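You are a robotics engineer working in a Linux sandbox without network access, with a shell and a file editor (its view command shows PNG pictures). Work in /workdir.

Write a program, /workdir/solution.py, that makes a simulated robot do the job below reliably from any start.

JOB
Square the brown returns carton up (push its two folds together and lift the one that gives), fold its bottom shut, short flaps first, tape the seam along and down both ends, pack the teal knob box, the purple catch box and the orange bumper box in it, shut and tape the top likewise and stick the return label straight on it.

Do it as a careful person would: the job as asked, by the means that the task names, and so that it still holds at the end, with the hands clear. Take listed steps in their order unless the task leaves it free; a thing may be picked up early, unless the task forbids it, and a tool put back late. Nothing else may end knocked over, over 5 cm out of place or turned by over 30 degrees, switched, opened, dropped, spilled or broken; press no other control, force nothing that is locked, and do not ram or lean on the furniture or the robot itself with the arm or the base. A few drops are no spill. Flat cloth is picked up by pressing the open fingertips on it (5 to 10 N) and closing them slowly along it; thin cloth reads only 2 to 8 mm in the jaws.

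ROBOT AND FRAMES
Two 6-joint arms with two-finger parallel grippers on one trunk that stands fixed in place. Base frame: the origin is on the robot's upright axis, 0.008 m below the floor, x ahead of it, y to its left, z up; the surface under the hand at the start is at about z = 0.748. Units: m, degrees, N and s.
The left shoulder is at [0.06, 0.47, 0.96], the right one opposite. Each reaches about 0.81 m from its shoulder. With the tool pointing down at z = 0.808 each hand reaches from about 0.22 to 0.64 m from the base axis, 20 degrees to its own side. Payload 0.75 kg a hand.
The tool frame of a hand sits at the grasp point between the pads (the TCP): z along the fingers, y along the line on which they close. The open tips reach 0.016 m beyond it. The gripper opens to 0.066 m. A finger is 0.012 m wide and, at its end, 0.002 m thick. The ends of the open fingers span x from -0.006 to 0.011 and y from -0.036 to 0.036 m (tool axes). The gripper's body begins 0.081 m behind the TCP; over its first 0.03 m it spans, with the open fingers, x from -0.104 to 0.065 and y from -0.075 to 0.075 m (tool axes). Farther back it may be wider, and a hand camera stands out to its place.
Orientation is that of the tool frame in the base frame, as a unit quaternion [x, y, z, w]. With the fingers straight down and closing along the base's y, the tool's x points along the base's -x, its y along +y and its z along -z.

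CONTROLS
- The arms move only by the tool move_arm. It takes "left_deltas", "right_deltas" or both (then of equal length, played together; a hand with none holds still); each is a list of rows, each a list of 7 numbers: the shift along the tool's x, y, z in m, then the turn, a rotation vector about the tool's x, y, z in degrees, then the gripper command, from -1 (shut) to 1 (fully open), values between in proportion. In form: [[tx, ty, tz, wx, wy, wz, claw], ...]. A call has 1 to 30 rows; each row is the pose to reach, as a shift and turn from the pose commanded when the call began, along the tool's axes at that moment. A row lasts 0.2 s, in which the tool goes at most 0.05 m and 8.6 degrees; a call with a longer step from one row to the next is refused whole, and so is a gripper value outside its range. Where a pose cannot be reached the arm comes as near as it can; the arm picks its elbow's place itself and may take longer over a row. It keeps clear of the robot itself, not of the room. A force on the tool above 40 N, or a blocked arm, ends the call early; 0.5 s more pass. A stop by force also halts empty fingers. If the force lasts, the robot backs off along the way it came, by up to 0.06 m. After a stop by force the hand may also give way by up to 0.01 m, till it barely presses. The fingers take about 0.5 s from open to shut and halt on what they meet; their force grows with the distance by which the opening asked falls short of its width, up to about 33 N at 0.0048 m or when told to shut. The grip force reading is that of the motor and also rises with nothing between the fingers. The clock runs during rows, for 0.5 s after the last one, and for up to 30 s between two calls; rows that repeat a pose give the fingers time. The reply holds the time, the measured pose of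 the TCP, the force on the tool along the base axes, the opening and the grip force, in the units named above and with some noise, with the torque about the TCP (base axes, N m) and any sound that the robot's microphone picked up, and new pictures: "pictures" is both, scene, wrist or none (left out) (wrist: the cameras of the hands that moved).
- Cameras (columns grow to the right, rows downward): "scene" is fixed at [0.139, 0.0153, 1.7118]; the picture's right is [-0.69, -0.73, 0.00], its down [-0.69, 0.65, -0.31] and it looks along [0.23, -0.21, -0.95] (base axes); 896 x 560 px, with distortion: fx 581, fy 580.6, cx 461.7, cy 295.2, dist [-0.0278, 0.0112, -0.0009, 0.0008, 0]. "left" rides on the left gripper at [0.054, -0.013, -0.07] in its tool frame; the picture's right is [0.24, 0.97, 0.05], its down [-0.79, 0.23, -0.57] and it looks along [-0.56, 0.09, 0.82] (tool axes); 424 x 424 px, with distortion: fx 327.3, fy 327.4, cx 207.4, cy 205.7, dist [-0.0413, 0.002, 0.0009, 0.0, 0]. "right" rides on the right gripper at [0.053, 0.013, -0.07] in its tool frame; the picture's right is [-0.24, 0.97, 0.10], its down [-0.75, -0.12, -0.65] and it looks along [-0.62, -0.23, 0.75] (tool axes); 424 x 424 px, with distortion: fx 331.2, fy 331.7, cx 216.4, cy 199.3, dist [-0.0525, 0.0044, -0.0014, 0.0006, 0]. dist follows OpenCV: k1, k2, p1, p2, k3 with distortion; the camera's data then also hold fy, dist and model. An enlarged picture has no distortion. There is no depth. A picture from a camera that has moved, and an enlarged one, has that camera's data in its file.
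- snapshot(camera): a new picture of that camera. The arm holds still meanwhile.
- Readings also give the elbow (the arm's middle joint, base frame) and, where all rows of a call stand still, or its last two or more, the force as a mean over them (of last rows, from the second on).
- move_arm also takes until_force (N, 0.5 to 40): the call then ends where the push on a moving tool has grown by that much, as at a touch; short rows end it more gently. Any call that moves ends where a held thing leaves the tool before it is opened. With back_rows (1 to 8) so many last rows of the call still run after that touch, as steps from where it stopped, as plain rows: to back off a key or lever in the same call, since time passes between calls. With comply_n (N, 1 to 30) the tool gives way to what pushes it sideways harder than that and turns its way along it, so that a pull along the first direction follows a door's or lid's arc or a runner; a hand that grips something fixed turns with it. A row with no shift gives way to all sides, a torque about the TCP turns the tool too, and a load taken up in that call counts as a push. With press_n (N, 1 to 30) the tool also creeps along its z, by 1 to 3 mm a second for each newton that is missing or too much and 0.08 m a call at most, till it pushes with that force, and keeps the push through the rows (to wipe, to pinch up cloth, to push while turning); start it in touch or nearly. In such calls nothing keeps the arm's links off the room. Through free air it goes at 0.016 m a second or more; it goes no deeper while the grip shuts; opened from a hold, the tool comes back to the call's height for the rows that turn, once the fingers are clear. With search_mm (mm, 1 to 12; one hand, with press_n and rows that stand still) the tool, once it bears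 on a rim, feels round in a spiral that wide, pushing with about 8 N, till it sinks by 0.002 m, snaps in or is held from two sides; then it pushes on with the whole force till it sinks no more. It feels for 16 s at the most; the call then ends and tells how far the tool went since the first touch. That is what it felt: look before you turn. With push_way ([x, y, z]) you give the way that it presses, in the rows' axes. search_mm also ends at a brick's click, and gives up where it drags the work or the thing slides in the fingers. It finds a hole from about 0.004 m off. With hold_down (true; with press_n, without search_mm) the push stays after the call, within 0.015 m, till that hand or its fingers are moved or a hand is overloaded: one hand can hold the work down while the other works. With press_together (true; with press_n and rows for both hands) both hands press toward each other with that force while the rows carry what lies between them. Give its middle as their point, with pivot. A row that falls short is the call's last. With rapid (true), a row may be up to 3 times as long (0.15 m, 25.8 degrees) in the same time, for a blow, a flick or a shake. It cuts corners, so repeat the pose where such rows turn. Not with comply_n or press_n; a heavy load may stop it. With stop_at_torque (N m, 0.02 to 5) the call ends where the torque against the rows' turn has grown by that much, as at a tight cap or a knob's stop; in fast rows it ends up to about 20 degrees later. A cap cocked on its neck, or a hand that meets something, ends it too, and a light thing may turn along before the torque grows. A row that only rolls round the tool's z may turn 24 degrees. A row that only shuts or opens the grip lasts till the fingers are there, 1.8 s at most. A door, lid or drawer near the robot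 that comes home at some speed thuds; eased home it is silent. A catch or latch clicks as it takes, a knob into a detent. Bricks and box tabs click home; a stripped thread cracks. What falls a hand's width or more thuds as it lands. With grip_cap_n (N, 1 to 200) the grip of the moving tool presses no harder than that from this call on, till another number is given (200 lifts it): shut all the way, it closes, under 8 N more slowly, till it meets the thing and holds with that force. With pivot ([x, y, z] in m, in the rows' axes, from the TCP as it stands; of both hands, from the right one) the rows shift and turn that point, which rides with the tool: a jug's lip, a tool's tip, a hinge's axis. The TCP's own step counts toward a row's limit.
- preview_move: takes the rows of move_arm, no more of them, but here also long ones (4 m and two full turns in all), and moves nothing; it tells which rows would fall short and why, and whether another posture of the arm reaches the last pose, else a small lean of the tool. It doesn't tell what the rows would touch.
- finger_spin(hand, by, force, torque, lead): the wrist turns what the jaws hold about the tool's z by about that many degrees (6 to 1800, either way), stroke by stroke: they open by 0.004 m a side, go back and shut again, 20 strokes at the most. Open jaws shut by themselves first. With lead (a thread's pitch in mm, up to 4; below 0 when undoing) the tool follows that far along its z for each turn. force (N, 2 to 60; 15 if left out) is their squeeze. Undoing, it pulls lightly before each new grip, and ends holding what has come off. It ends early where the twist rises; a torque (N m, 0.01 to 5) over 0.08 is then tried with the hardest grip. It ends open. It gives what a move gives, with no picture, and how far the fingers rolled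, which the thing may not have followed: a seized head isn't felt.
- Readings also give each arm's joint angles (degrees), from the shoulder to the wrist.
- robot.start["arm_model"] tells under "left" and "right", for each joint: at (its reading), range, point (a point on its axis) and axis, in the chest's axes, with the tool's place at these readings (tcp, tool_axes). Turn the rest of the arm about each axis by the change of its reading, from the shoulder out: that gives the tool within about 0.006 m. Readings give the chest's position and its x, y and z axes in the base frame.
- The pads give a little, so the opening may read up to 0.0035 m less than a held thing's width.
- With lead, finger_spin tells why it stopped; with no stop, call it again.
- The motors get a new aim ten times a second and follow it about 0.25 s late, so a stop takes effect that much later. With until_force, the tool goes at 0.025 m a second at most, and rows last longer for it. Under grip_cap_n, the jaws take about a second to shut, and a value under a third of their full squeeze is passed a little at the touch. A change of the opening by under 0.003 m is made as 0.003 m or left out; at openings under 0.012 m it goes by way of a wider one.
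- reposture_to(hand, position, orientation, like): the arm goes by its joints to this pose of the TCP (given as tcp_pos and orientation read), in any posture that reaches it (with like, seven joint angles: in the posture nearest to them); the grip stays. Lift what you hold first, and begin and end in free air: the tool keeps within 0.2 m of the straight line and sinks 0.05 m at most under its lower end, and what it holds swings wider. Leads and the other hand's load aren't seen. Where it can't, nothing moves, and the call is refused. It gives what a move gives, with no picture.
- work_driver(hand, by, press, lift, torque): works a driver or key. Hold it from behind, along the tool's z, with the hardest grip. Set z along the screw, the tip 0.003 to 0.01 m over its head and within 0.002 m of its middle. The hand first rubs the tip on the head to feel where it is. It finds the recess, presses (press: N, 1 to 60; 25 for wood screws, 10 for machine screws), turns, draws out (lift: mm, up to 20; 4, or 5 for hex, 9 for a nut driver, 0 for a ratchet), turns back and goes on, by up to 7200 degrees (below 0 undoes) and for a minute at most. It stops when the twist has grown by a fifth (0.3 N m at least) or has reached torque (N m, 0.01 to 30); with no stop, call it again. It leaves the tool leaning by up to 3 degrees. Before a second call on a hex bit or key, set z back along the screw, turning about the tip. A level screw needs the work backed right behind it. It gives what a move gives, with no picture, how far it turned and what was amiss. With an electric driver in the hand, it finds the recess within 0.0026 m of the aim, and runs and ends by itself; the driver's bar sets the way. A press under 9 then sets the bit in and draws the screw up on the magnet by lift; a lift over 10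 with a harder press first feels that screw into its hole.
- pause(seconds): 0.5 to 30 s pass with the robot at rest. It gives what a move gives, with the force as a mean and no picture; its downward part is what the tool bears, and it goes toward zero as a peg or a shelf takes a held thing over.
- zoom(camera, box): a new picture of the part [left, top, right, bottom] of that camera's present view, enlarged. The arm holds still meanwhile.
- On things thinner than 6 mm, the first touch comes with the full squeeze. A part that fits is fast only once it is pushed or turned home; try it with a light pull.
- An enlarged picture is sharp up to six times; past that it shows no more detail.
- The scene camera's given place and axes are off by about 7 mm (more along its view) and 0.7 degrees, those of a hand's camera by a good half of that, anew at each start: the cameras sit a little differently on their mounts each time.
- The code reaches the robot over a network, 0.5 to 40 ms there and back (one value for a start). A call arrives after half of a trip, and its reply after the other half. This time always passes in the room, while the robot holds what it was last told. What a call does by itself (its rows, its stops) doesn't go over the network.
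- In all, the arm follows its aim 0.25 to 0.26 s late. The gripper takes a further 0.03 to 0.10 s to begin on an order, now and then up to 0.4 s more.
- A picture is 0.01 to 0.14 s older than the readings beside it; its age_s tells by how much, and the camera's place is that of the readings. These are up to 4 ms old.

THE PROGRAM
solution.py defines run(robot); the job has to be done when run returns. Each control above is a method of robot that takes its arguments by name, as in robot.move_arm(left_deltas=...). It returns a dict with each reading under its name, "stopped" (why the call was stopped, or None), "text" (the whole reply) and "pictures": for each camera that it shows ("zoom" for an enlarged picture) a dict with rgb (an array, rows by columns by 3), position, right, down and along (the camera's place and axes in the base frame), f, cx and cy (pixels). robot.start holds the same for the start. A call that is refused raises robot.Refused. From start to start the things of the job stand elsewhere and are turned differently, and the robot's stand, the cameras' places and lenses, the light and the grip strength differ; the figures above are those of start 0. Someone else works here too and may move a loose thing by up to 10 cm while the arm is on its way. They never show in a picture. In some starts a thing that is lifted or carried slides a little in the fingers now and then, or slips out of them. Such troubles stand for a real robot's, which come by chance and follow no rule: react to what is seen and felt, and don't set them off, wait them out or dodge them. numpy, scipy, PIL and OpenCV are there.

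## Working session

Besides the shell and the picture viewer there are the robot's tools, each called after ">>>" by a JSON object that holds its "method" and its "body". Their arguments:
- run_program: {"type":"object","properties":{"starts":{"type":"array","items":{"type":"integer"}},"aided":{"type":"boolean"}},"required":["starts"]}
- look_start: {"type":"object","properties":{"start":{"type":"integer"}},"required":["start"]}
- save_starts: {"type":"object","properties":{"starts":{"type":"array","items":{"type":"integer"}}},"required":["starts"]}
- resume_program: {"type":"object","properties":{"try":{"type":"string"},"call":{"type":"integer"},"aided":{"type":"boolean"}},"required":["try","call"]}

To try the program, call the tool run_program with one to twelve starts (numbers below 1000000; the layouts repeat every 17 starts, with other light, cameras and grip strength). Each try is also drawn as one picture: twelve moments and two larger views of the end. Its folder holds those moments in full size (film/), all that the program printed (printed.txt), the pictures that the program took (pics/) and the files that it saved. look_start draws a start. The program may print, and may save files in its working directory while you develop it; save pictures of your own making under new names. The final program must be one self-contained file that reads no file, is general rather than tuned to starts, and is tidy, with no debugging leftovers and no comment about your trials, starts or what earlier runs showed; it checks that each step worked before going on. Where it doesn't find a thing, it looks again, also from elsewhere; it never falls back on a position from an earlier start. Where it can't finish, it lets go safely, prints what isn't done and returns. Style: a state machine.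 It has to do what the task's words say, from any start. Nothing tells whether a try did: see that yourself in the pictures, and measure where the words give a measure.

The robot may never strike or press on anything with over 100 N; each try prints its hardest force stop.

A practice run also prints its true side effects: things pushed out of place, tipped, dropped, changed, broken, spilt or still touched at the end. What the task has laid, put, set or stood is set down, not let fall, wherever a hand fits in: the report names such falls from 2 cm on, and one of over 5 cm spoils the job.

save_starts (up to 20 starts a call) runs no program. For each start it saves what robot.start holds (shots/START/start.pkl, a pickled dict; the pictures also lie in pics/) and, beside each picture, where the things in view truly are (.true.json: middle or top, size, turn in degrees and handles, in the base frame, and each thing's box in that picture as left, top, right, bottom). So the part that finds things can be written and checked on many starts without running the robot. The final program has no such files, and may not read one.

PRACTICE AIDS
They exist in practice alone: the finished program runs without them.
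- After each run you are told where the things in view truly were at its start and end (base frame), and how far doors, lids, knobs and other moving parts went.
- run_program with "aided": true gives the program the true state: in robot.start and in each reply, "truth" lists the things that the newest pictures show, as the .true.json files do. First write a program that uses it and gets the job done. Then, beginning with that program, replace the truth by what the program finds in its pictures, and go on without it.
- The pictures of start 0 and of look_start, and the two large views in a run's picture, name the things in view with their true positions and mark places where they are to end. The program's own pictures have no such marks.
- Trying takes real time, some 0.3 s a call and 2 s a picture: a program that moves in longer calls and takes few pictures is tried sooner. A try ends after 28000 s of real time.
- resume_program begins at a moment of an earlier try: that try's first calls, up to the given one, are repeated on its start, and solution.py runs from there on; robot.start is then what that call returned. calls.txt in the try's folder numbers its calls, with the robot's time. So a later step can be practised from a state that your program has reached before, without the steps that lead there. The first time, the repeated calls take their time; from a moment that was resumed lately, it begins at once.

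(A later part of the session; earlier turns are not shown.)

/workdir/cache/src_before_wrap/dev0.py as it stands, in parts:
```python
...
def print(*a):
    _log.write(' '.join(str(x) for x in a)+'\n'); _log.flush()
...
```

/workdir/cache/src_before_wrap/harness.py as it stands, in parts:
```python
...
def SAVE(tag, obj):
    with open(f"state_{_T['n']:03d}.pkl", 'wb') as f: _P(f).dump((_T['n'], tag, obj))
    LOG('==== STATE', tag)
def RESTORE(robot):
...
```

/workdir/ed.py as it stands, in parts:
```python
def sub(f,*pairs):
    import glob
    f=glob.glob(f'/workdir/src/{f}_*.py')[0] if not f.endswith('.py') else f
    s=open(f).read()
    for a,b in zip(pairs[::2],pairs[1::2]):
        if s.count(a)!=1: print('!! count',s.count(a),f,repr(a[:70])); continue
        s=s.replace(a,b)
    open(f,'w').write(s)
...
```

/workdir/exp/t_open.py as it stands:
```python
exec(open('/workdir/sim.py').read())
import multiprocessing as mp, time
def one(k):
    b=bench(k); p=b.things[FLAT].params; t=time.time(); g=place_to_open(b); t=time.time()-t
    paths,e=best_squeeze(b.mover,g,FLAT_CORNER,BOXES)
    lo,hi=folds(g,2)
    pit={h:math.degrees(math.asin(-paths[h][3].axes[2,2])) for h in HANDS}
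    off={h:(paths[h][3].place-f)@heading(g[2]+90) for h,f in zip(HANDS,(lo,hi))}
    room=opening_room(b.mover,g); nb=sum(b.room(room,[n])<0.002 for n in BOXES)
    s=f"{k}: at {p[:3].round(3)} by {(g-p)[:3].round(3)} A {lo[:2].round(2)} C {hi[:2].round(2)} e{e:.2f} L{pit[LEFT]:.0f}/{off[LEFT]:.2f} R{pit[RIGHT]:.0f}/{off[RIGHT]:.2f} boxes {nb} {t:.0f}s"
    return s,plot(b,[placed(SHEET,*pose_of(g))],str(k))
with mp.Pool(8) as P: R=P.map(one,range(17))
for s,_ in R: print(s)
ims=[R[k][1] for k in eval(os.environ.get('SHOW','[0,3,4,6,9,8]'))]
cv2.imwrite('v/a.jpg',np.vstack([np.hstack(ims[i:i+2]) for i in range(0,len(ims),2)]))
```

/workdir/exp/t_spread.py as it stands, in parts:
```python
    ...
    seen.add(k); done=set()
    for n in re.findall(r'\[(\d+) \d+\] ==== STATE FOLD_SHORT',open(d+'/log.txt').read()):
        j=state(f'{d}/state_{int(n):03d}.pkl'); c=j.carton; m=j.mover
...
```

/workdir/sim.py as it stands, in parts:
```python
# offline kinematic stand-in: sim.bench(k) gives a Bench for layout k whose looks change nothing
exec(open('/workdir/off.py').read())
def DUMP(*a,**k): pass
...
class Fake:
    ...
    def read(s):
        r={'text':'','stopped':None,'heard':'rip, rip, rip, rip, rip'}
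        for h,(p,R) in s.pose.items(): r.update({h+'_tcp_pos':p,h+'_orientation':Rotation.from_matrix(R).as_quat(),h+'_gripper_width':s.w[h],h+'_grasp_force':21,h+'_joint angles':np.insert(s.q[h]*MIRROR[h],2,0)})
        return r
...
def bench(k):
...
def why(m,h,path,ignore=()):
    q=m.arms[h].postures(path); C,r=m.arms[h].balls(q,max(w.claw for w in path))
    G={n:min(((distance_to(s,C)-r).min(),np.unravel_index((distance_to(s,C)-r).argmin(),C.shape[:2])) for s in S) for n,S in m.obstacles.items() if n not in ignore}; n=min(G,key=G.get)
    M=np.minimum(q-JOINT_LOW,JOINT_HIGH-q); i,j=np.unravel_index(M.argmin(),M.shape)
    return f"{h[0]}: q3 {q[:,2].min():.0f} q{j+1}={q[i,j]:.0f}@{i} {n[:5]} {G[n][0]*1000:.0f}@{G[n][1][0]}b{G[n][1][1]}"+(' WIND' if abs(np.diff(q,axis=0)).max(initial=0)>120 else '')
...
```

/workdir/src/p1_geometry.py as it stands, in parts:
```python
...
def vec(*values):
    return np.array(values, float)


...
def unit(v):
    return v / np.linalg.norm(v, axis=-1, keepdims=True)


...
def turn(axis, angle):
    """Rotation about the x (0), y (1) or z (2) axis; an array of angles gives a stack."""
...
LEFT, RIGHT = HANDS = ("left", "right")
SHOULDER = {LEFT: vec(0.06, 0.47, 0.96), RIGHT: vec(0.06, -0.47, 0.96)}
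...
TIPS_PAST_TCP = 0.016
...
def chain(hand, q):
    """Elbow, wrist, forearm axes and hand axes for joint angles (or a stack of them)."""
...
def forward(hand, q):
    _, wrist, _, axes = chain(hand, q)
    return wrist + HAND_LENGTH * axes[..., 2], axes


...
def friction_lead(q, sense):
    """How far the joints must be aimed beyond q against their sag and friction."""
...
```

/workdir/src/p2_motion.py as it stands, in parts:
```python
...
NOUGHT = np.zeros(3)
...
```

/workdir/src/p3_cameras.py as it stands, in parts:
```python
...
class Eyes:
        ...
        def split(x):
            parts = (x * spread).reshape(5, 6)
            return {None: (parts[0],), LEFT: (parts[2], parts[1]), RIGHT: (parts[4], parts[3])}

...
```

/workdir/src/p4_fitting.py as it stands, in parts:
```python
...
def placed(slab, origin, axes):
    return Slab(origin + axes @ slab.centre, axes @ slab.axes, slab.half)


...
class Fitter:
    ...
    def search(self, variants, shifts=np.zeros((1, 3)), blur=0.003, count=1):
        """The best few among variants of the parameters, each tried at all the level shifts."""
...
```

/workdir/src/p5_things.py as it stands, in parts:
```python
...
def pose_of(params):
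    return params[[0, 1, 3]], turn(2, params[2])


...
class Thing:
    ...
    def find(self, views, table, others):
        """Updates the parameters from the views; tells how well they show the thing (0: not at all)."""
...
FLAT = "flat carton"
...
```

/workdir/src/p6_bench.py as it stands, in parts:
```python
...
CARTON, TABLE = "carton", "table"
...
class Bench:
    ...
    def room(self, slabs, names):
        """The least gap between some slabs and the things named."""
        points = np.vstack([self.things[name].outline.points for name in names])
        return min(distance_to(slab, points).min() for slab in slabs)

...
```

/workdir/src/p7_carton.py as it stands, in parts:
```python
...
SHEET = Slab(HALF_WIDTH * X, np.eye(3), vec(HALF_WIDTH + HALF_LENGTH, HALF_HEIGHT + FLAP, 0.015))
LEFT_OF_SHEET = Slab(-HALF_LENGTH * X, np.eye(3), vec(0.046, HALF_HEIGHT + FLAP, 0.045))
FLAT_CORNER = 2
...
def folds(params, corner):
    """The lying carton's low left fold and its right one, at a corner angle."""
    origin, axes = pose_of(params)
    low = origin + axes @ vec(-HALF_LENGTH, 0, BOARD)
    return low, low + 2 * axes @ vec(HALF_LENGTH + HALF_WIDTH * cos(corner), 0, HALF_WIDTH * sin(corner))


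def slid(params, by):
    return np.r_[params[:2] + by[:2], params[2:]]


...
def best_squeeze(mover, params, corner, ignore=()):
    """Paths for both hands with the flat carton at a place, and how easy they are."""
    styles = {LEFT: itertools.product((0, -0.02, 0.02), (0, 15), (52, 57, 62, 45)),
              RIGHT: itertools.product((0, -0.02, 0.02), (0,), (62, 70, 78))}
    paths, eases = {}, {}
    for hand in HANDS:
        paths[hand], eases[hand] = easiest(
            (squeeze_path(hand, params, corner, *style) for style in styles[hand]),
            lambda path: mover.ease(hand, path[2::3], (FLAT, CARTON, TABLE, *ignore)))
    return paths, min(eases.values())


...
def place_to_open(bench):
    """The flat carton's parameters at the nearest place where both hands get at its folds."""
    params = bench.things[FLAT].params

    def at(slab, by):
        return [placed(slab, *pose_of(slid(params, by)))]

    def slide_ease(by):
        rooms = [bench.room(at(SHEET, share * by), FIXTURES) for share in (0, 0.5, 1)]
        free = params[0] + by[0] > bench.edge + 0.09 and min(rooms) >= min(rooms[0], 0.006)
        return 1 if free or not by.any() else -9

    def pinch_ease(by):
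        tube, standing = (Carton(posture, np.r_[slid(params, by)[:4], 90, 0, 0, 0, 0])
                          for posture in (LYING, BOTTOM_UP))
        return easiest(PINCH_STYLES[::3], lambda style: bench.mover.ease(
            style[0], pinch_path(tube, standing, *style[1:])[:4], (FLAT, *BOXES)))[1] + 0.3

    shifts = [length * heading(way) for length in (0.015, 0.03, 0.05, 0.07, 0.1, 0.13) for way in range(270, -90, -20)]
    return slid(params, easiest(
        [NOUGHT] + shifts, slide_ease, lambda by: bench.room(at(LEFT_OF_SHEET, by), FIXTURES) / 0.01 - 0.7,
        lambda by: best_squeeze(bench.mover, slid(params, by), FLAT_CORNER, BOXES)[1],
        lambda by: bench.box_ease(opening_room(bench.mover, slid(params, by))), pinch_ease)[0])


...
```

View /workdir/v/a.jpg

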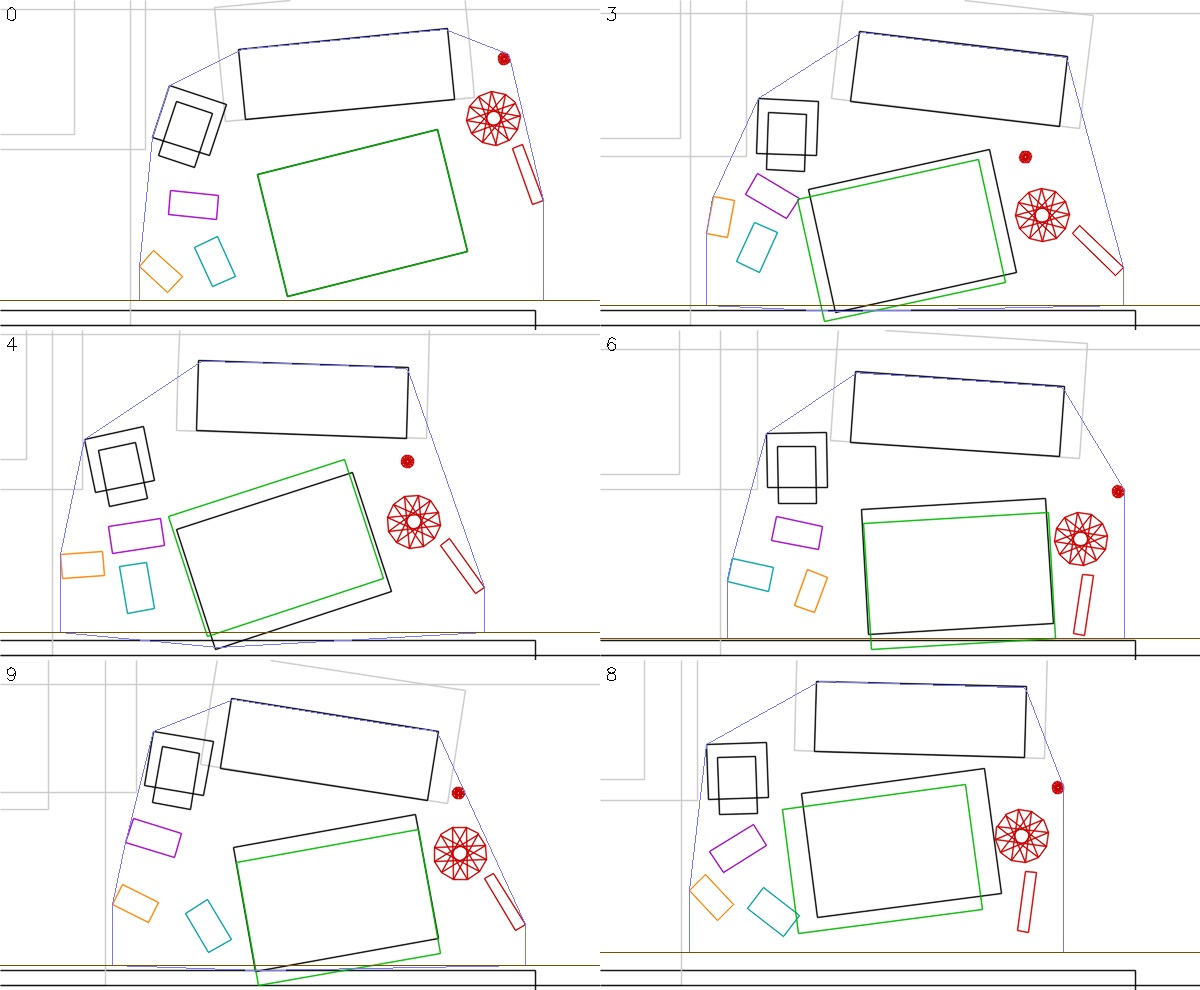

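```bash
cd /workdir && cat > exp/t_left.py <<'EOF'
exec(open('/workdir/off.py').read())
import re,json
rows=[]
for d in sorted(glob.glob('runs/'+os.environ.get('RUNS','09[2-5]*'))):
    if not os.path.exists(d+'/kp.txt'): continue
    K={}
    for l in open(d+'/kp.txt'):
        h,qc,qr,f,mo,n=json.loads(l); K[h,n]=(np.array(qc),np.array(qr),np.array(f))
    for part in open(d+'/log.txt').read().split('==== STATE '):
        if not part.startswith('OPEN_UP') or ' miss ' not in part: continue
        tail=part[part.rindex(' miss '):]
        ms=list(re.finditer(r'\[(\d+) \d+\] T \[.*?LW=(\d+).* t(\d+)',tail))
        if not ms: continue
        n=int(ms[0][1])-1
        prev=max(k for h,k in K if h==LEFT and k<n)
        (c0,r0,f0),(c1,r1,f1)=K[LEFT,prev],K[LEFT,n]
        P=lambda q:forward(LEFT,q)[0]
        print(d[5:].replace('start',''),P(r1)[:2].round(2),f"p{math.degrees(math.asin(-forward(LEFT,r1)[1][2,2])):.0f}",'lag0',((P(r0)-P(c0))*1000).round().astype(int),'moved',((P(r1)-P(r0))*1000).round().astype(int),f0.round().astype(int),f1.round().astype(int),f"|{np.linalg.norm(f1):.0f}|",[m[2] for m in ms[:4]][-1])
EOF
python3 - < exp/t_left.py; python3 ed.py deflection friction_lead aim; grep -n "JOINT_STIFFNESS\|PAD_MIDDLE =\|FOLD_HEIGHT =" src/p1*.py src/p5*.py
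```

```text
092_209 [ 0.4  -0.14] p45 lag0 [ 6  6 -3] moved [10  5  0] [-8 11  9] [ 0 14 12] |19| 77
092_211 [0.38 0.01] p56 lag0 [1 5 0] moved [0 0 0] [-8 12 14] [-9 17 18] |26| 83
092_215 [ 0.35 -0.  ] p61 lag0 [2 4 0] moved [1 0 0] [-6 10 10] [-6 16 18] |25| 78
092_220 [ 0.39 -0.02] p60 lag0 [-1  5 -1] moved [2 0 0] [-8 12 16] [-6 18 17] |26| 78
092_234 [ 0.44 -0.01] p61 lag0 [3 5 1] moved [2 1 0] [-12  14  13] [-9 19 17] |27| 78
092_236 [ 0.34 -0.09] p62 lag0 [3 4 0] moved [ 1 -1  0] [-2  5 11] [-6 20 18] |27| 78
092_239 [ 0.46 -0.04] p61 lag0 [3 6 0] moved [2 0 0] [-5  8  9] [-16  25  16] |34| 78
092_241 [0.31 0.03] p63 lag0 [1 3 2] moved [ 0 -1  0] [-5 11 15] [-9 21 22] |32| 79
092_242 [0.28 0.07] p62 lag0 [-1  3  1] moved [ 1 -1  0] [-5 11 15] [-11  24  22] |35| 78
092_246 [0.38 0.07] p62 lag0 [2 4 1] moved [0 0 0] [-5  8 12] [-8 14 14] |22| 2
092_246 [0.38 0.08] p63 lag0 [2 3 1] moved [0 0 0] [-4  5 12] [-10  16  17] |25| 78
092_247 [ 0.28 -0.03] p65 lag0 [2 3 3] moved [ 0 -1  0] [-6 13 15] [-10  29  22] |38| 2
092_247 [ 0.27 -0.03] p64 lag0 [1 2 3] moved [0 0 0] [-7 15 16] [-9 24 21] |33| 2
093_301 [ 0.34 -0.06] p52 lag0 [ 0  4 -1] moved [6 2 0] [-3  7 11] [-6 19 17] |26| 80
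093_302 [ 0.45 -0.01] p61 lag0 [2 5 1] moved [6 4 0] [-3  4 11] [-8 18 16] |25| 78
093_303 [0.4  0.01] p63 lag0 [4 5 1] moved [0 0 0] [-8 11 12] [-7 17 16] |24| 78
093_304 [ 0.36 -0.09] p63 lag0 [2 5 1] moved [3 0 0] [-8 16 14] [-8 27 18] |33| 78
093_306 [ 0.33 -0.08] p64 lag0 [2 2 1] moved [0 0 0] [-5 13 11] [-11  27  20] |35| 78
093_307 [ 0.46 -0.04] p61 lag0 [4 6 1] moved [3 0 0] [-13  16  13] [-10  21  15] |28| 78
093_308 [0.44 0.09] p61 lag0 [3 5 2] moved [1 0 0] [-6  7 11] [-10  14  17] |24| 2
093_308 [0.44 0.08] p61 lag0 [3 2 2] moved [0 0 0] [ 0  3 10] [-9 16 16] |24| 78
093_309 [0.29 0.03] p62 lag0 [1 4 0] moved [0 0 0] [-6 13 19] [-9 20 19] |29| 78
093_312 [ 0.3  -0.08] p60 lag0 [ 1  3 -2] moved [1 1 0] [-1  5  8] [-7 24 19] |31| 78
093_314 [0.38 0.07] p62 lag0 [ 0  4 -1] moved [0 0 0] [-6  8 13] [-3 11 12] |17| 78
093_315 [ 0.28 -0.03] p64 lag0 [1 3 0] moved [0 0 0] [-4 10  9] [-4 17 17] |25| 2
093_315 [ 0.28 -0.04] p64 lag0 [2 1 4] moved [0 0 0] [-3  7 14] [-8 23 20] |31| 7
093_315 [ 0.28 -0.03] p65 lag0 [2 3 4] moved [0 0 0] [-3  9 16] [-10  29  23] |38| 3
093_315 [ 0.29 -0.02] p65 lag0 [2 1 4] moved [0 0 0] [-2  6 16] [-9 27 23] |37| 78
093_316 [ 0.49 -0.03] p52 lag0 [ 4  6 -1] moved [6 6 0] [-9 10 10] [-5 16 14] |22| 78
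094_215 [ 0.37 -0.  ] p63 lag0 [ 1  4 -1] moved [2 0 0] [-6  9 10] [-9 19 15] |26| 30
094_246 [0.39 0.07] p62 lag0 [ 0  5 -2] moved [0 0 0] [-6  9 11] [-8 16 16] |24| 31
094_301 [ 0.34 -0.06] p52 lag0 [2 4 0] moved [2 1 0] [-2  7 11] [-7 20 18] |28| 30
094_302 [ 0.45 -0.01] p61 lag0 [3 5 1] moved [5 3 0] [-9 11 10] [-9 20 16] |27| 30
094_312 [ 0.3  -0.08] p60 lag0 [ 1  4 -2] moved [0 0 0] [-3  8  8] [-8 24 17] |31| 2
094_312 [ 0.31 -0.07] p60 lag0 [1 4 0] moved [3 1 0] [-6 13 11] [-2 18 21] |28| 2
094_312 [ 0.3  -0.07] p60 lag0 [2 4 0] moved [0 0 0] [-5 11  9] [-7 24 17] |30| 30
094_315 [ 0.28 -0.03] p64 lag0 [1 3 0] moved [0 0 0] [-5 10 10] [-4 16 17] |23| 2
094_315 [ 0.28 -0.04] p64 lag0 [1 4 4] moved [ 1 -2  0] [-9 22 21] [-10  25  22] |35| 23
094_407 [ 0.39 -0.02] p60 lag0 [ 1  5 -1] moved [1 0 0] [-9 11 12] [-11  23  18] |32| 30
094_412 [0.28 0.07] p61 lag0 [-1  3  2] moved [ 1 -2  0] [-11  17  23] [-11  22  23] |34| 30
094_413 [ 0.41 -0.14] p45 lag0 [ 3  5 -3] moved [15  7  0] [-2  5  6] [-3 16 12] |21| 30
094_415 [0.38 0.01] p56 lag0 [1 5 0] moved [ 1 -1  0] [-8 11 13] [-7 15 18] |24| 30
def deflection(hand, q, point, force):
    """How far the soft joints must be aimed beyond q to exert a force at a point."""
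    elbow, wrist, forearm, axes = chain(hand, q)
    directions = np.array([Z, forearm[:, 1], forearm[:, 1], forearm[:, 0],
                           forearm @ turn(0, q[3]) @ Y, axes[:, 2]])
    origins = np.array([SHOULDER[hand], SHOULDER[hand], elbow, wrist, wrist, wrist])
    return np.degrees(np.cross(directions, point - origins) @ force / JOINT_STIFFNESS)

def friction_lead(q, sense):
    """How far the joints must be aimed beyond q against their sag and friction."""
    forearm = turn(1, q[1] + q[2] - 90) @ turn(0, q[3])
    fingers = forearm @ turn(1, q[4]) @ X
    hand = 0.15 * np.cross(Z, fingers)
    elbow = 0.6 * forearm[0, 0] + 0.15 * fingers[0]
    load = vec(0, sin(q[1] + 11.2) + elbow, elbow, hand @ forearm[:, 0], hand @ forearm[:, 1], 0)
    friction = vec(0.13, 0.15, 0.25, 0.27, 0.3, 0.19) + vec(0, 0.61, 0.42, 0, 0, 0) * abs(load)
    return sense * friction - vec(0, 0.94, 0.66, 3.3, 2.3, 0) * load

def aim(azimuth, pitch, roll=0):
    """Fingers toward an azimuth, `pitch` below level; without roll they close horizontally."""
    return turn(2, azimuth) @ turn(1, 90 + pitch) @ turn(2, roll)

src/p1_geometry.py:123:PAD_MIDDLE = vec(0.003, 0, 0)
src/p1_geometry.py:127:JOINT_STIFFNESS = vec(70, 265, 227, 78, 37, 10.4)  # N m per radian
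src/p1_geometry.py:189:    return np.degrees(np.cross(directions, point - origins) @ force / JOINT_STIFFNESS)
src/p5_things.py:7:FOLD_HEIGHT = 0.0087  # of the flat carton's upper crease
```

```bash
cd /workdir && for d in runs/09[234]*; do python3 - "$d" <<'EOF'
import sys,re
d=sys.argv[1]; t=open(d+'/log.txt').read()
i=t.find('STATE MAKE_ROOM'); j=t.find('STATE OPEN_UP')
m=re.search(r'drag (\[.*?\])',t[i:j]); fl=re.findall(r'flat carton (\[.*?\])',t[:i])[-1:]+re.findall(r'flat carton (\[.*?\])',t[j:])[:1]
print(d[5:],m and m[1],*fl)
EOF
done | cut -c1-150; grep -n "flat" runs/094_start312/log.txt | head -5 | cut -c1-200
```

```text
092_start209 None
092_start211 None
092_start215 None
092_start220 None
092_start234 None
092_start236 None
092_start239 None
092_start241 None
092_start242 None
092_start246 None
092_start247 None
092_start252 None
093_start301 None
093_start302 None
093_start303 None
093_start304 None
093_start306 None
093_start307 None
093_start308 None
093_start309 None
093_start312 None
093_start314 None
093_start315 None
093_start316 None
094_start215 None
094_start246 None
094_start301 None
094_start302 None
094_start312 None
094_start315 None
094_start407 None
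094_start412 None
094_start413 None
094_start415 None
3:[28 45] find flat carton (0.325 -0.190 -87 0.736 1.000) 0.424 | [0.324, -0.192, 0.738] -87.0
13:[31 72] find flat carton (0.324 -0.190 -87 0.736 1.000) 0.356 | [0.324, -0.192, 0.738] -87.0
15:[36 84] find flat carton (0.303 -0.193 -88 0.736 1.000) 0.312 | [0.303, -0.196, 0.738] -88.0
36:[70 127] find flat carton (0.303 -0.188 -90 0.736 1.000) 0.411 | [0.303, -0.19, 0.738] -90.0
40:[74 134] find flat carton (0.303 -0.186 -90 0.736 1.000) 0.28 | [0.303, -0.19, 0.738] -90.0
```

```bash
cd /workdir && cat > DR <<'EOF'
#!/usr/bin/env python3
import sys,re,glob
for d in sorted(glob.glob('runs/'+sys.argv[1])):
    t=open(d+'/log.txt').read()
    for m in re.finditer(r'drag \((.*?)\)',t):
        by=[float(v) for v in m[1].split()]
        if max(map(abs,by))<0.009: continue
        T=r'find flat carton .*\| \[(.*?)\] (\S+)'
        a=re.findall(T,t[:m.start()])[-1]; j=t.find('==== STATE',m.end()); b=re.search(T,t[j:])
        if not b: continue
        f=lambda r:[float(v) for v in r[0].split(',')][:2]+[float(r[1])]
        A,B=f(a),f(b.groups())
        print(d[5:].replace('start',''),[round(1000*v) for v in by],'->',[round(1000*(q-p)) for p,q in zip(A[:2],B[:2])],B[2]-A[2],end=' | ')
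print()
EOF
chmod +x DR; ./DR '09[234]*'
```

```text
092_209 [-49, 9] -> [-39, 8] -1.0 | 092_211 [-10, 28] -> [-3, 25] 0.0 | 092_215 [-43, 25] -> [-39, 25] 2.0 | 092_236 [-15, 3] -> [-12, 0] 0.0 | 092_241 [26, 15] -> [26, 18] 0.0 | 092_242 [26, 15] -> [26, 16] 1.0 | 092_246 [-32, 38] -> [-26, 37] 1.0 | 092_247 [-30, -5] -> [-21, -6] -1.0 | 092_247 [-5, -14] -> [-7, -12] 0.0 | 093_303 [-15, 3] -> [-10, 2] 0.0 | 093_304 [-15, 3] -> [-9, 0] 0.0 | 093_308 [0, -30] -> [2, -29] -1.0 | 093_308 [0, -15] -> [0, -14] 0.0 | 093_309 [-26, 15] -> [-17, 14] -1.0 | 093_312 [-30, -5] -> [-20, -4] -1.0 | 093_314 [-32, 38] -> [-25, 36] -1.0 | 093_315 [-30, -5] -> [-20, -5] -1.0 | 093_315 [0, -15] -> [1, -12] 0.0 | 093_315 [-10, -11] -> [-8, -8] 0.0 | 093_315 [-10, 11] -> [-6, 14] 0.0 | Traceback (most recent call last):
  File "/workdir/./DR", line 9, in <module>
    a=re.findall(T,t[:m.start()])[-1]; j=t.find('==== STATE',m.end()); b=re.search(T,t[j:])
      ~~~~~~~~~~~~~~~~~~~~~~~~~~~^^^^
IndexError: list index out of range
```

```bash
cd /workdir && cp -r src cache/src_ctx15 && cat > _e.py <<'EOF'
from ed import *
sub('p7','''itertools.product((0, -0.02, 0.02), (0, 15), (52, 57, 62, 45)),''','''itertools.product((0, 0.015, -0.015), (0, 15), (52, 56, 45)),''',
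'''itertools.product((0, -0.02, 0.02), (0,), (62, 70, 78))}''','''itertools.product((0, 0.015, -0.01), (0,), (62, 70, 78))}''',
'''    def pinch_ease(by):
        tube,''','''    def reach_ease(by):
        low, high = folds(slid(params, by), FLAT_CORNER)
        return min(low[0] - 0.26, high[0] - 0.32) / 0.1

    def pinch_ease(by):
        tube,''',
'''        [NOUGHT] + shifts, slide_ease, lambda by: bench.room(at(LEFT_OF_SHEET, by), FIXTURES) / 0.01 - 0.7,
''','''        [NOUGHT] + shifts, reach_ease, slide_ease, lambda by: bench.room(at(LEFT_OF_SHEET, by), FIXTURES) / 0.01 - 0.7,
''')
EOF
./B SQUARE; time python3 - < exp/t_open.py
```

```text
built
0: at [  0.356  -0.202 -76.043] by [ 0.   -0.05  0.  ] A [ 0.33 -0.15] C [ 0.42 -0.5 ] e0.87 L52/-0.00 R70/0.00 boxes 0 4s
1: at [  0.46   -0.16  -94.018] by [-0.026 -0.015  0.   ] A [ 0.44 -0.07] C [ 0.42 -0.43] e0.87 L52/-0.01 R78/-0.01 boxes 1 7s
2: at [  0.439   0.001 -87.826] by [ 0.   -0.05  0.  ] A [0.44 0.06] C [ 0.45 -0.31] e0.70 L56/-0.02 R78/0.00 boxes 1 4s
3: at [  0.322  -0.102 -77.665] by [0.01  0.028 0.   ] A [0.31 0.03] C [ 0.39 -0.33] e0.65 L52/-0.00 R78/-0.00 boxes 2 5s
4: at [  0.316  -0.046 -71.849] by [0.026 0.015 0.   ] A [0.31 0.07] C [ 0.42 -0.28] e0.51 L52/-0.00 R78/0.02 boxes 2 4s
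5: at [  0.455  -0.264 -93.407] by [-0.049  0.009  0.   ] A [ 0.41 -0.15] C [ 0.39 -0.51] e0.54 L45/-0.02 R78/-0.00 boxes 1 7s
6: at [  0.323  -0.19  -86.613] by [0.032 0.038 0.   ] A [ 0.35 -0.04] C [ 0.37 -0.41] e0.65 L52/-0.00 R78/-0.00 boxes 2 4s
7: at [  0.41   -0.123 -73.604] by [-0.01   0.028  0.   ] A [0.37 0.01] C [ 0.47 -0.34] e0.73 L52/-0.00 R78/0.00 boxes 2 5s
8: at [  0.424  -0.078 -82.447] by [-0.032  0.038  0.   ] A [0.38 0.07] C [ 0.43 -0.3 ] e0.58 L52/0.00 R78/-0.00 boxes 2 4s
9: at [  0.321  -0.148 -79.894] by [0.01  0.028 0.   ] A [ 0.31 -0.01] C [ 0.38 -0.38] e0.68 L52/-0.00 R78/0.02 boxes 1 4s
10: at [   0.532   -0.14  -105.209] by [-0.069 -0.012  0.   ] A [ 0.49 -0.05] C [ 0.4 -0.4] e0.54 L52/-0.02 R62/-0.00 boxes 2 6s
11: at [  0.407  -0.137 -83.747] by [-0.043  0.025  0.   ] A [ 0.35 -0.  ] C [ 0.39 -0.37] e0.66 L56/0.00 R78/0.00 boxes 2 5s
12: at [  0.36   -0.172 -80.706] by [0. 0. 0.] A [ 0.34 -0.06] C [ 0.4  -0.43] e0.80 L52/0.00 R70/-0.00 boxes 2 5s
13: at [  0.429  -0.132 -94.878] by [0. 0. 0.] A [ 0.44 -0.02] C [ 0.41 -0.39] e0.74 L52/-0.00 R62/0.00 boxes 1 3s
14: at [  0.412  -0.11  -88.738] by [-0.03  -0.005  0.   ] A [ 0.38 -0.01] C [ 0.39 -0.37] e0.46 L56/0.00 R78/-0.01 boxes 1 3s
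15: at [  0.354  -0.216 -89.315] by [-0.015  0.003  0.   ] A [ 0.34 -0.1 ] C [ 0.34 -0.47] e0.27 L56/-0.01 R78/-0.01 boxes 1 3s
16: at [  0.384  -0.13  -91.78 ] by [0.01  0.011 0.   ] A [ 0.4  -0.01] C [ 0.39 -0.38] e1.00 L52/0.00 R70/-0.00 boxes 1 1s
real	0m15.722s
user	0m30.098s
sys	0m0.144s
```

View /workdir/v/a.jpg

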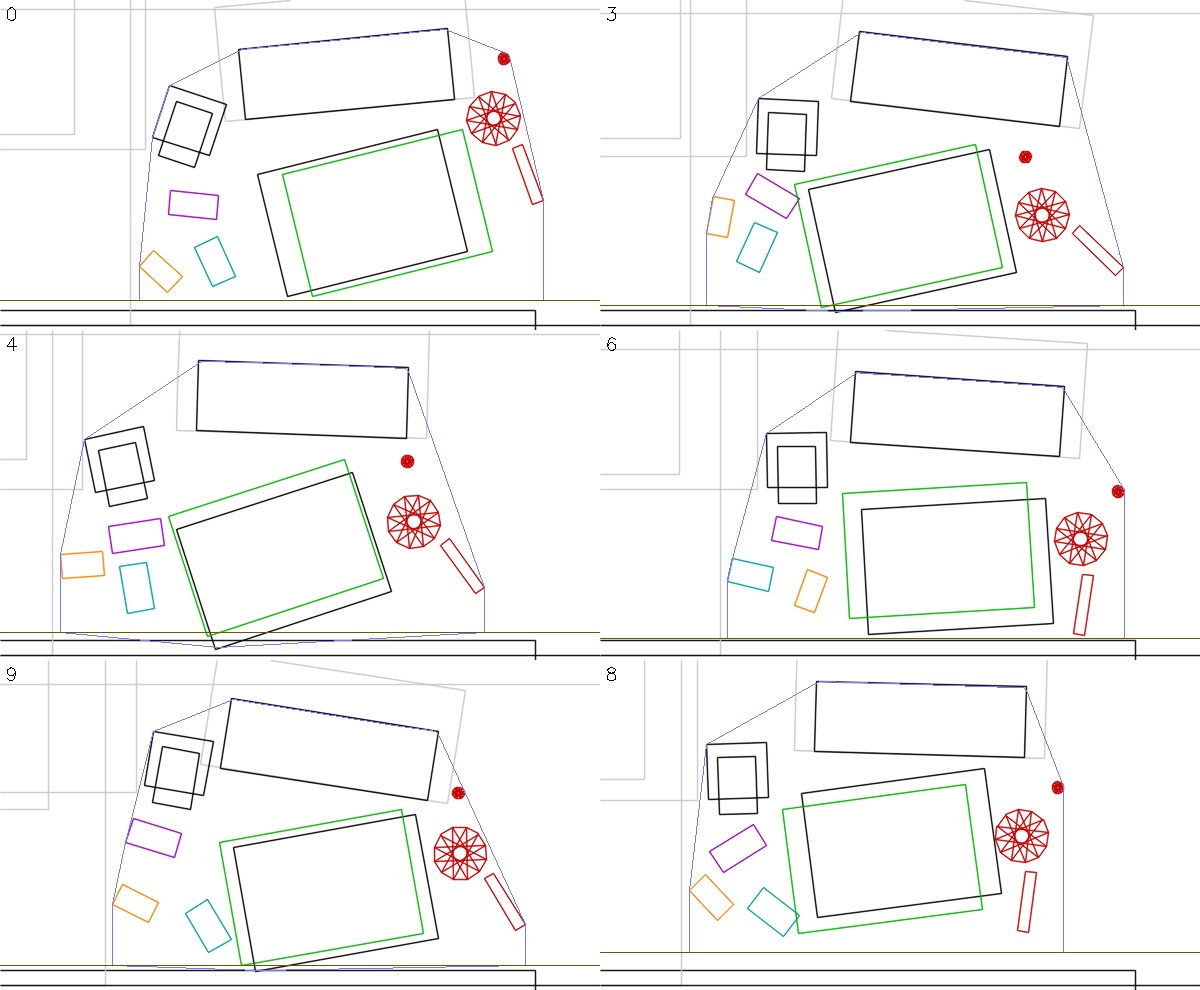

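```bash
cd /workdir && SHOW='[15,14,5,10]' python3 - < exp/t_open.py >/dev/null; cat > exp/t_open2.py <<'EOF'
exec(open('/workdir/sim.py').read())
for k,bys in ((15,[(-0.015,0.003),(0,0),(0,0.03),(0.02,0.02),(0.02,0.04),(0.01,0.05),(0,0.07),(0,0.1)]),(14,[(-0.03,-0.005),(-0.015,0.003),(-0.03,0.02),(-0.04,0.03)])):
    b=bench(k); p=b.things[FLAT].params
    for by in bys:
        g=slid(p,vec(*by,0)); paths,e=best_squeeze(b.mover,g,2,BOXES)
        print(k,by,f"sheet {b.room([placed(SHEET,*pose_of(g))],FIXTURES):.3f} left {b.room([placed(LEFT_OF_SHEET,*pose_of(g))],FIXTURES):.3f} e{e:.2f}",*[why(b.mover,h,paths[h][2::3],(FLAT,TABLE,*BOXES)) for h in HANDS])
EOF
python3 - < exp/t_open2.py
```

```text
15 (-0.015, 0.003) sheet 0.021 left 0.013 e0.30 l: q3 77 q2=52@1 retur 11@1b17 r: q3 131 q3=137@1 tape  5@0b6
15 (0, 0) sheet 0.018 left 0.016 e-0.41 l: q3 74 q2=53@1 retur 6@1b17 r: q3 128 q3=134@1 tape  -6@0b6
15 (0, 0.03) sheet 0.032 left -0.014 e0.39 l: q3 83 q2=49@1 retur 6@1b17 r: q3 124 q3=132@1 tape  12@0b7
15 (0.02, 0.02) sheet 0.037 left -0.004 e0.21 l: q3 68 q2=56@1 retur 5@2b17 r: q3 121 q3=128@1 tape  3@0b6
15 (0.02, 0.04) sheet 0.022 left -0.024 e0.35 l: q3 74 q2=53@1 retur 5@1b17 r: q3 120 q3=128@1 tape  18@0b7
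15 (0.01, 0.05) sheet 0.012 left -0.034 e0.35 l: q3 79 q2=51@1 retur 5@2b17 r: q3 121 q3=130@1 tape  19@0b15
15 (0, 0.07) sheet -0.008 left -0.027 e0.63 l: q3 100 q2=45@1 unkno 9@3b17 r: q3 121 q3=132@1 tape  12@0b15
15 (0, 0.1) sheet -0.015 left -0.027 e0.57 l: q3 100 q2=41@1 unkno 9@3b11 r: q3 119 q6=-140@0 tape  16@0b15
14 (-0.03, -0.005) sheet 0.021 left 0.020 e0.49 l: q3 94 q2=42@1 retur 11@1b17 r: q3 113 q3=127@0 tape  7@0b7
14 (-0.015, 0.003) sheet 0.022 left 0.012 e0.39 l: q3 96 q2=42@1 retur 11@1b17 r: q3 109 q2=23@0 tape  6@0b6
14 (-0.03, 0.02) sheet 0.041 left 0.004 e0.67 l: q3 99 q2=40@1 retur 11@1b17 r: q3 109 q2=23@0 tape  10@0b7
14 (-0.04, 0.03) sheet 0.033 left 0.013 e0.76 l: q3 106 q2=38@1 retur 14@1b17 r: q3 109 q3=127@0 tape  17@0b15
```

View /workdir/v/a.jpg

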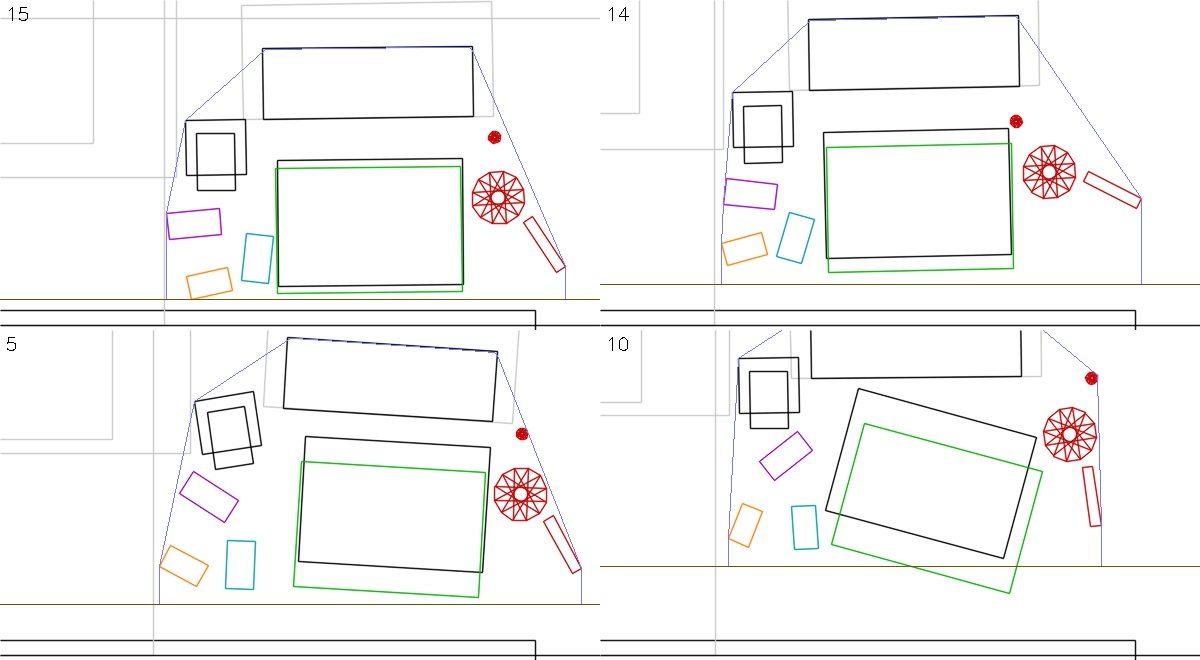

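```bash
cd /workdir && cat > exp/t_right.py <<'EOF'
exec(open('/workdir/off.py').read())
import re,json
for d in sorted(glob.glob('runs/'+os.environ.get('RUNS','094*'))):
    if not os.path.exists(d+'/kp.txt'): continue
    K={}
    for l in open(d+'/kp.txt'):
        h,qc,qr,f,mo,n=json.loads(l); K[h,n]=(np.array(qc),np.array(qr),np.array(f))
    for part in open(d+'/log.txt').read().split('==== STATE '):
        if not part.startswith('OPEN_UP') or ' miss ' not in part: continue
        tail=part[part.rindex(' miss '):]
        ms=list(re.finditer(r'\[(\d+) \d+\] T \[.*?LW=(\d+).* t(\d+)',tail))[:4]
        if not ms: continue
        ns=[int(m[1])-1 for m in ms]
        prev=max(k for h,k in K if h==RIGHT and k<ns[0])
        p0,R0=forward(RIGHT,K[RIGHT,prev][1]); inw=unit(R0[:,2]*(1,1,0)); A=np.array([np.cross(inw,Z),inw,Z])
        f=lambda v:','.join(str(int(round(x))) for x in v)
        print(d[5:].replace('start',''),f"r{p0[0]-0.06:.2f}",*[f(A@(forward(RIGHT,K[RIGHT,n][1])[0]-p0)*1000)+f" L{m[2]};" for n,m in zip(ns,ms)],'F',f(A@K[RIGHT,ns[0]][2]),'dq',f(10*(K[RIGHT,ns[0]][1]-K[RIGHT,prev][1])),'lag',f(10*(K[RIGHT,ns[0]][0]-K[RIGHT,ns[0]][1])),'q',f(K[RIGHT,prev][1]))
EOF
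python3 - < exp/t_right.py
```

```text
094_215 r0.31 -6,6,0 L2; -5,6,10 L6; -1,10,31 L14; 0,24,70 L30; F -9,-16,2 dq 7,2,-1,4,15,10 lag 44,-3,-8,13,3,-7 q 10,21,127,20,32,-101
094_246 r0.37 4,2,1 L2; 4,2,11 L6; 5,6,31 L14; 4,21,71 L31; F -10,-22,3 dq 3,2,-6,-2,-2,11 lag 59,-5,-11,20,3,0 q 19,30,109,17,41,-89
094_301 r0.34 -9,3,0 L2; -8,4,13 L7; -9,8,33 L15; -6,25,70 L30; F 6,-24,1 dq -3,0,5,1,18,3 lag 60,-7,5,20,14,2 q -6,26,120,31,42,-127
094_302 r0.35 -5,4,3 L3; -4,7,15 L7; -7,11,35 L15; -4,26,72 L30; F -1,-19,1 dq -1,-1,1,3,21,7 lag 56,-2,-6,16,13,-6 q -4,28,123,51,40,-130
094_312 r0.23 -8,4,1 L2; -7,4,12 L7; -7,7,30 L12; -4,31,69 L2; F 0,-25,0 dq -3,-1,2,-1,20,15 lag 43,-1,3,17,14,-15 q -8,14,145,29,27,-127
094_312 r0.22 -5,5,2 L2; -5,6,16 L8; -7,9,34 L11; -9,31,72 L2; F 3,-28,-1 dq -1,0,1,-2,19,23 lag 44,-3,7,13,23,-13 q -14,16,147,45,30,-146
094_312 r0.23 -7,3,1 L2; -6,4,11 L6; -4,8,32 L14; -1,23,71 L30; F -4,-22,1 dq -1,0,1,-1,18,-6 lag 40,-2,0,16,12,7 q -4,14,146,32,25,-122
094_315 r0.26 -8,4,1 L2; -8,4,11 L6; -7,7,30 L10; -1,13,70 L2; F 2,-19,0 dq 2,-1,1,-5,20,20 lag 44,-3,1,16,9,-8 q 3,15,139,25,30,-120
094_315 r0.25 -10,8,1 L2; -10,8,11 L2; -7,12,32 L13; -3,22,70 L23; F -1,-17,1 dq 12,0,0,-8,25,29 lag 32,-1,0,18,7,-17 q 2,13,141,27,28,-120
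094_407 r0.31 -7,4,1 L2; -4,5,14 L7; -5,8,33 L14; -2,23,72 L30; F -7,-20,2 dq 3,1,-1,-8,20,18 lag 50,-4,-5,16,11,-6 q 2,25,128,38,32,-122
094_412 r0.37 -2,0,0 L2; 1,1,12 L7; 2,5,34 L15; 4,21,71 L30; F -10,-19,1 dq 1,-1,1,-2,3,0 lag 67,-3,-9,21,8,11 q 20,33,103,21,47,-98
094_413 r0.31 -9,11,2 L3; -9,14,13 L7; -7,17,33 L15; -5,29,70 L30; F 1,-19,1 dq 7,0,4,1,25,12 lag 47,-2,5,17,11,-7 q -22,26,124,30,42,-132
094_415 r0.42 -5,1,-1 L2; -5,1,10 L6; -6,5,30 L14; -3,21,69 L30; F 5,-18,1 dq 0,0,2,-1,10,2 lag 62,-6,1,21,6,5 q 11,36,99,15,46,-110
```

```bash
cd /workdir && for s in 510 513 514 516 519 511; do echo "== $s"; grep -n "Setback" runs/096_start$s/printed.txt | head -7 | cut -c1-150; done; grep -n -i -B4 "force" runs/096_start510/calls.txt | head -12 | cut -c1-200;  grep -n -i -B4 "force" runs/096_start514/calls.txt | head -12 | cut -c1-200
```

```text
== 510
1:Setback in OPEN_UP: the move was stopped: stopped in row 3 (left hand): the force on the tool passed its limit at 40 N (the readings are from after 
== 513
1:Setback in OPEN_UP: the carton has not opened
2:Setback in OPEN_UP: the carton has not opened
3:Setback in OPEN_UP: the move was stopped: stopped in row 4 (left hand): the force on the tool passed its limit at 41 N (the readings are from after 
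4:Setback in OPEN_UP: the carton has not opened
5:Setback in OPEN_UP: the carton has not opened
6:Setback in OPEN_UP: the carton has not opened
== 514
1:Setback in OPEN_UP: the move was stopped: stopped in row 3 (left hand): the force on the tool passed its limit at 40 N (the readings are from after 
2:Setback in CREASE_SHORT: a short flap has sprung back
3:Setback in CREASE_SHORT: a short flap has sprung back
4:Setback in PACK: the fingers have come down on the purple catch box
== 516
1:Setback in OPEN_UP: the carton has not opened
2:Setback in OPEN_UP: the carton has not opened
3:Setback in OPEN_UP: the carton has not opened
4:Setback in RECOVER: the move was stopped: stopped in row 7 (left hand): the force on the tool passed its limit at 40 N (the readings are from after 
5:Setback in RECOVER: the move was stopped: stopped in row 3 (left hand): the force on the tool passed its limit at 40 N (the readings are from after 
6:Setback in RECOVER: the move was stopped: stopped in row 3 (left hand): the force on the tool passed its limit at 40 N (the readings are from after 
== 519
1:Setback in OPEN_UP: the carton has not opened
2:Setback in OPEN_UP: the carton has not opened
3:Setback in PACK: the purple catch box is not in the fingers
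== 511
1:Setback in OPEN_UP: the carton has not opened
2:Setback in SET_IN_PLACE: a move is beyond the right arm's reach
```

```bash
cd /workdir && python3 - <<'EOF'
exec(open('/workdir/off.py').read())
import json,re
for d in ['runs/094_start315']:
    t=open(d+'/log.txt').read()
    print('\n'.join(l[:150] for l in t.split('==== STATE SET_IN')[0].split('\n') if 'flat carton' in l or 'STATE' in l or 'miss' in l))
    for l in open(d+'/kp.txt'):
        h,qc,qr,f,mo,n=json.loads(l)
        p=forward(h,np.array(qr))[0]; c=forward(h,np.array(qc))[0]
        if h==LEFT and p[2]<0.76 and n<125 and p[1]<0.02: print(n,(p*1000).round(1),(c*1000).round(1),np.round(f))
EOF
```

```text
[0 0] ==== STATE SURVEY
[28 44] find flat carton (0.321 -0.148 -80 0.747 1.000) 0.474 | [0.319, -0.143, 0.752] -79.0
[28 44] ==== STATE MAKE_ROOM
[44 97] find flat carton (0.321 -0.147 -80 0.747 1.000) 0.37 | [0.319, -0.143, 0.752] -79.0
[45 104] ==== STATE OPEN_UP
[49 109] find flat carton (0.301 -0.152 -81 0.747 1.000) 0.332 | [0.298, -0.149, 0.752] -80.0
[53 113]   miss -0.00208
[59 118]   miss -6.51e-05
[71 137] ==== STATE RECOVER
[83 150] find flat carton (0.301 -0.145 -83 0.747 1.000) 0.446 | [0.299, -0.141, 0.752] -82.0
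[83 150] ==== STATE MAKE_ROOM
[87 161] find flat carton (0.301 -0.146 -83 0.747 1.000) 0.381 | [0.299, -0.141, 0.752] -82.0
[88 168] ==== STATE OPEN_UP
[92 173] find flat carton (0.302 -0.158 -83 0.747 1.000) 0.345 | [0.3, -0.154, 0.752] -83.0
[96 177]   miss 0.000188
[106 190] ==== STATE SQUARE
50 [275.3 -34.  749. ] [280.1 -39.7 756.9] [-4.  6.  4.]
52 [275.5 -33.7 747.1] [276.  -37.3 747.2] [-7. 15. 16.]
54 [277.3 -36.2 751.2] [282.9 -44.7 774.4] [ 1. -2. -6.]
56 [277.7 -35.9 751.4] [279.9 -39.2 756.4] [ 1. -2.  3.]
58 [277.  -34.1 747.3] [276.  -37.3 747.2] [-5. 10. 10.]
60 [277.1 -34.3 747.3] [272.2 -45.  750. ] [-4. 16. 17.]
62 [277.1 -34.3 747.3] [272.2 -45.6 751.6] [-5. 19. 16.]
64 [277.  -34.4 747.3] [271.8 -43.1 751.1] [-2. 10. 14.]
66 [277.  -32.9 747.2] [270.1 -33.5 745.2] [ 2.  1. 10.]
68 [276.7 -32.1 747.3] [274.6 -33.3 745.7] [-3.  7.  9.]
93 [279.1 -34.4 747.1] [282.4 -40.6 752.9] [-5. 10.  9.]
95 [279.1 -34.9 747.3] [278.1 -38.8 743.6] [-9. 22. 21.]
97 [280.3 -36.6 747.6] [275.9 -49.2 748.7] [-10.  25.  22.]
99 [280.4 -36.7 747.6] [275.8 -49.7 750.3] [-7. 22. 21.]
101 [280.9 -37.1 747.5] [275.6 -47.3 749.9] [-3. 14. 17.]
103 [280.8 -37.2 747.5] [275.3 -38.9 745.3] [ 0.  5. 13.]
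105 [280.6 -36.9 747.5] [276.6 -32.9 745.3] [ 1. -4.  5.]
```

```bash
cd /workdir && python3 - <<'EOF'
exec(open('/workdir/off.py').read())
import json
for hand in HANDS:
  T,D=[],[]
  for d in sorted(glob.glob('runs/094*')):
    for l in open(d+'/kp.txt'):
        h,qc,qr,f,mo,n=json.loads(l)
        if h!=hand: continue
        qc,qr=np.array(qc),np.array(qr)
        if abs(qr[4])<20 or qr[2]<60 or abs(qc-qr).max()>12: continue
        elbow,wrist,forearm,axes=chain(h,qr)
        dirs=np.array([Z,forearm[:,1],forearm[:,1],forearm[:,0],forearm@turn(0,qr[3])@Y,axes[:,2]]); org=np.array([SHOULDER[h],SHOULDER[h],elbow,wrist,wrist,wrist])
        p=forward(h,qr)[0]-TIPS_PAST_TCP*axes[:,2]
        T.append(-(np.cross(dirs,p-org)@np.array(f)+dirs@np.array(mo))); D.append(np.radians(qc-qr-friction_lead(qr,np.zeros(6))))
  T,D=np.array(T),np.array(D)
  for j in range(6):
    k,c=np.polyfit(D[:,j],T[:,j],1); print(hand,j+1,len(T),f"k {k:.1f} c {c:.2f} res {np.std(T[:,j]-k*D[:,j]-c):.2f} of {np.std(T[:,j]):.2f}")
EOF
```

```text
left 1 1382 k 58.0 c -0.00 res 0.58 of 0.73
left 2 1382 k 143.3 c -0.11 res 1.76 of 2.88
left 3 1382 k 188.3 c -0.32 res 1.61 of 2.41
left 4 1382 k 15.5 c -0.00 res 0.28 of 0.30
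left 5 1382 k 64.2 c 0.03 res 1.28 of 1.35
left 6 1382 k 2.7 c 0.01 res 0.06 of 0.06
right 1 2735 k 71.0 c 0.05 res 0.74 of 1.46
right 2 2735 k 131.6 c -0.73 res 1.74 of 2.76
right 3 2735 k 214.6 c 0.15 res 1.25 of 2.52
right 4 2735 k 24.2 c 0.01 res 0.60 of 0.64
right 5 2735 k 58.0 c 0.14 res 1.28 of 1.33
right 6 2735 k 8.1 c -0.01 res 0.09 of 0.21
```

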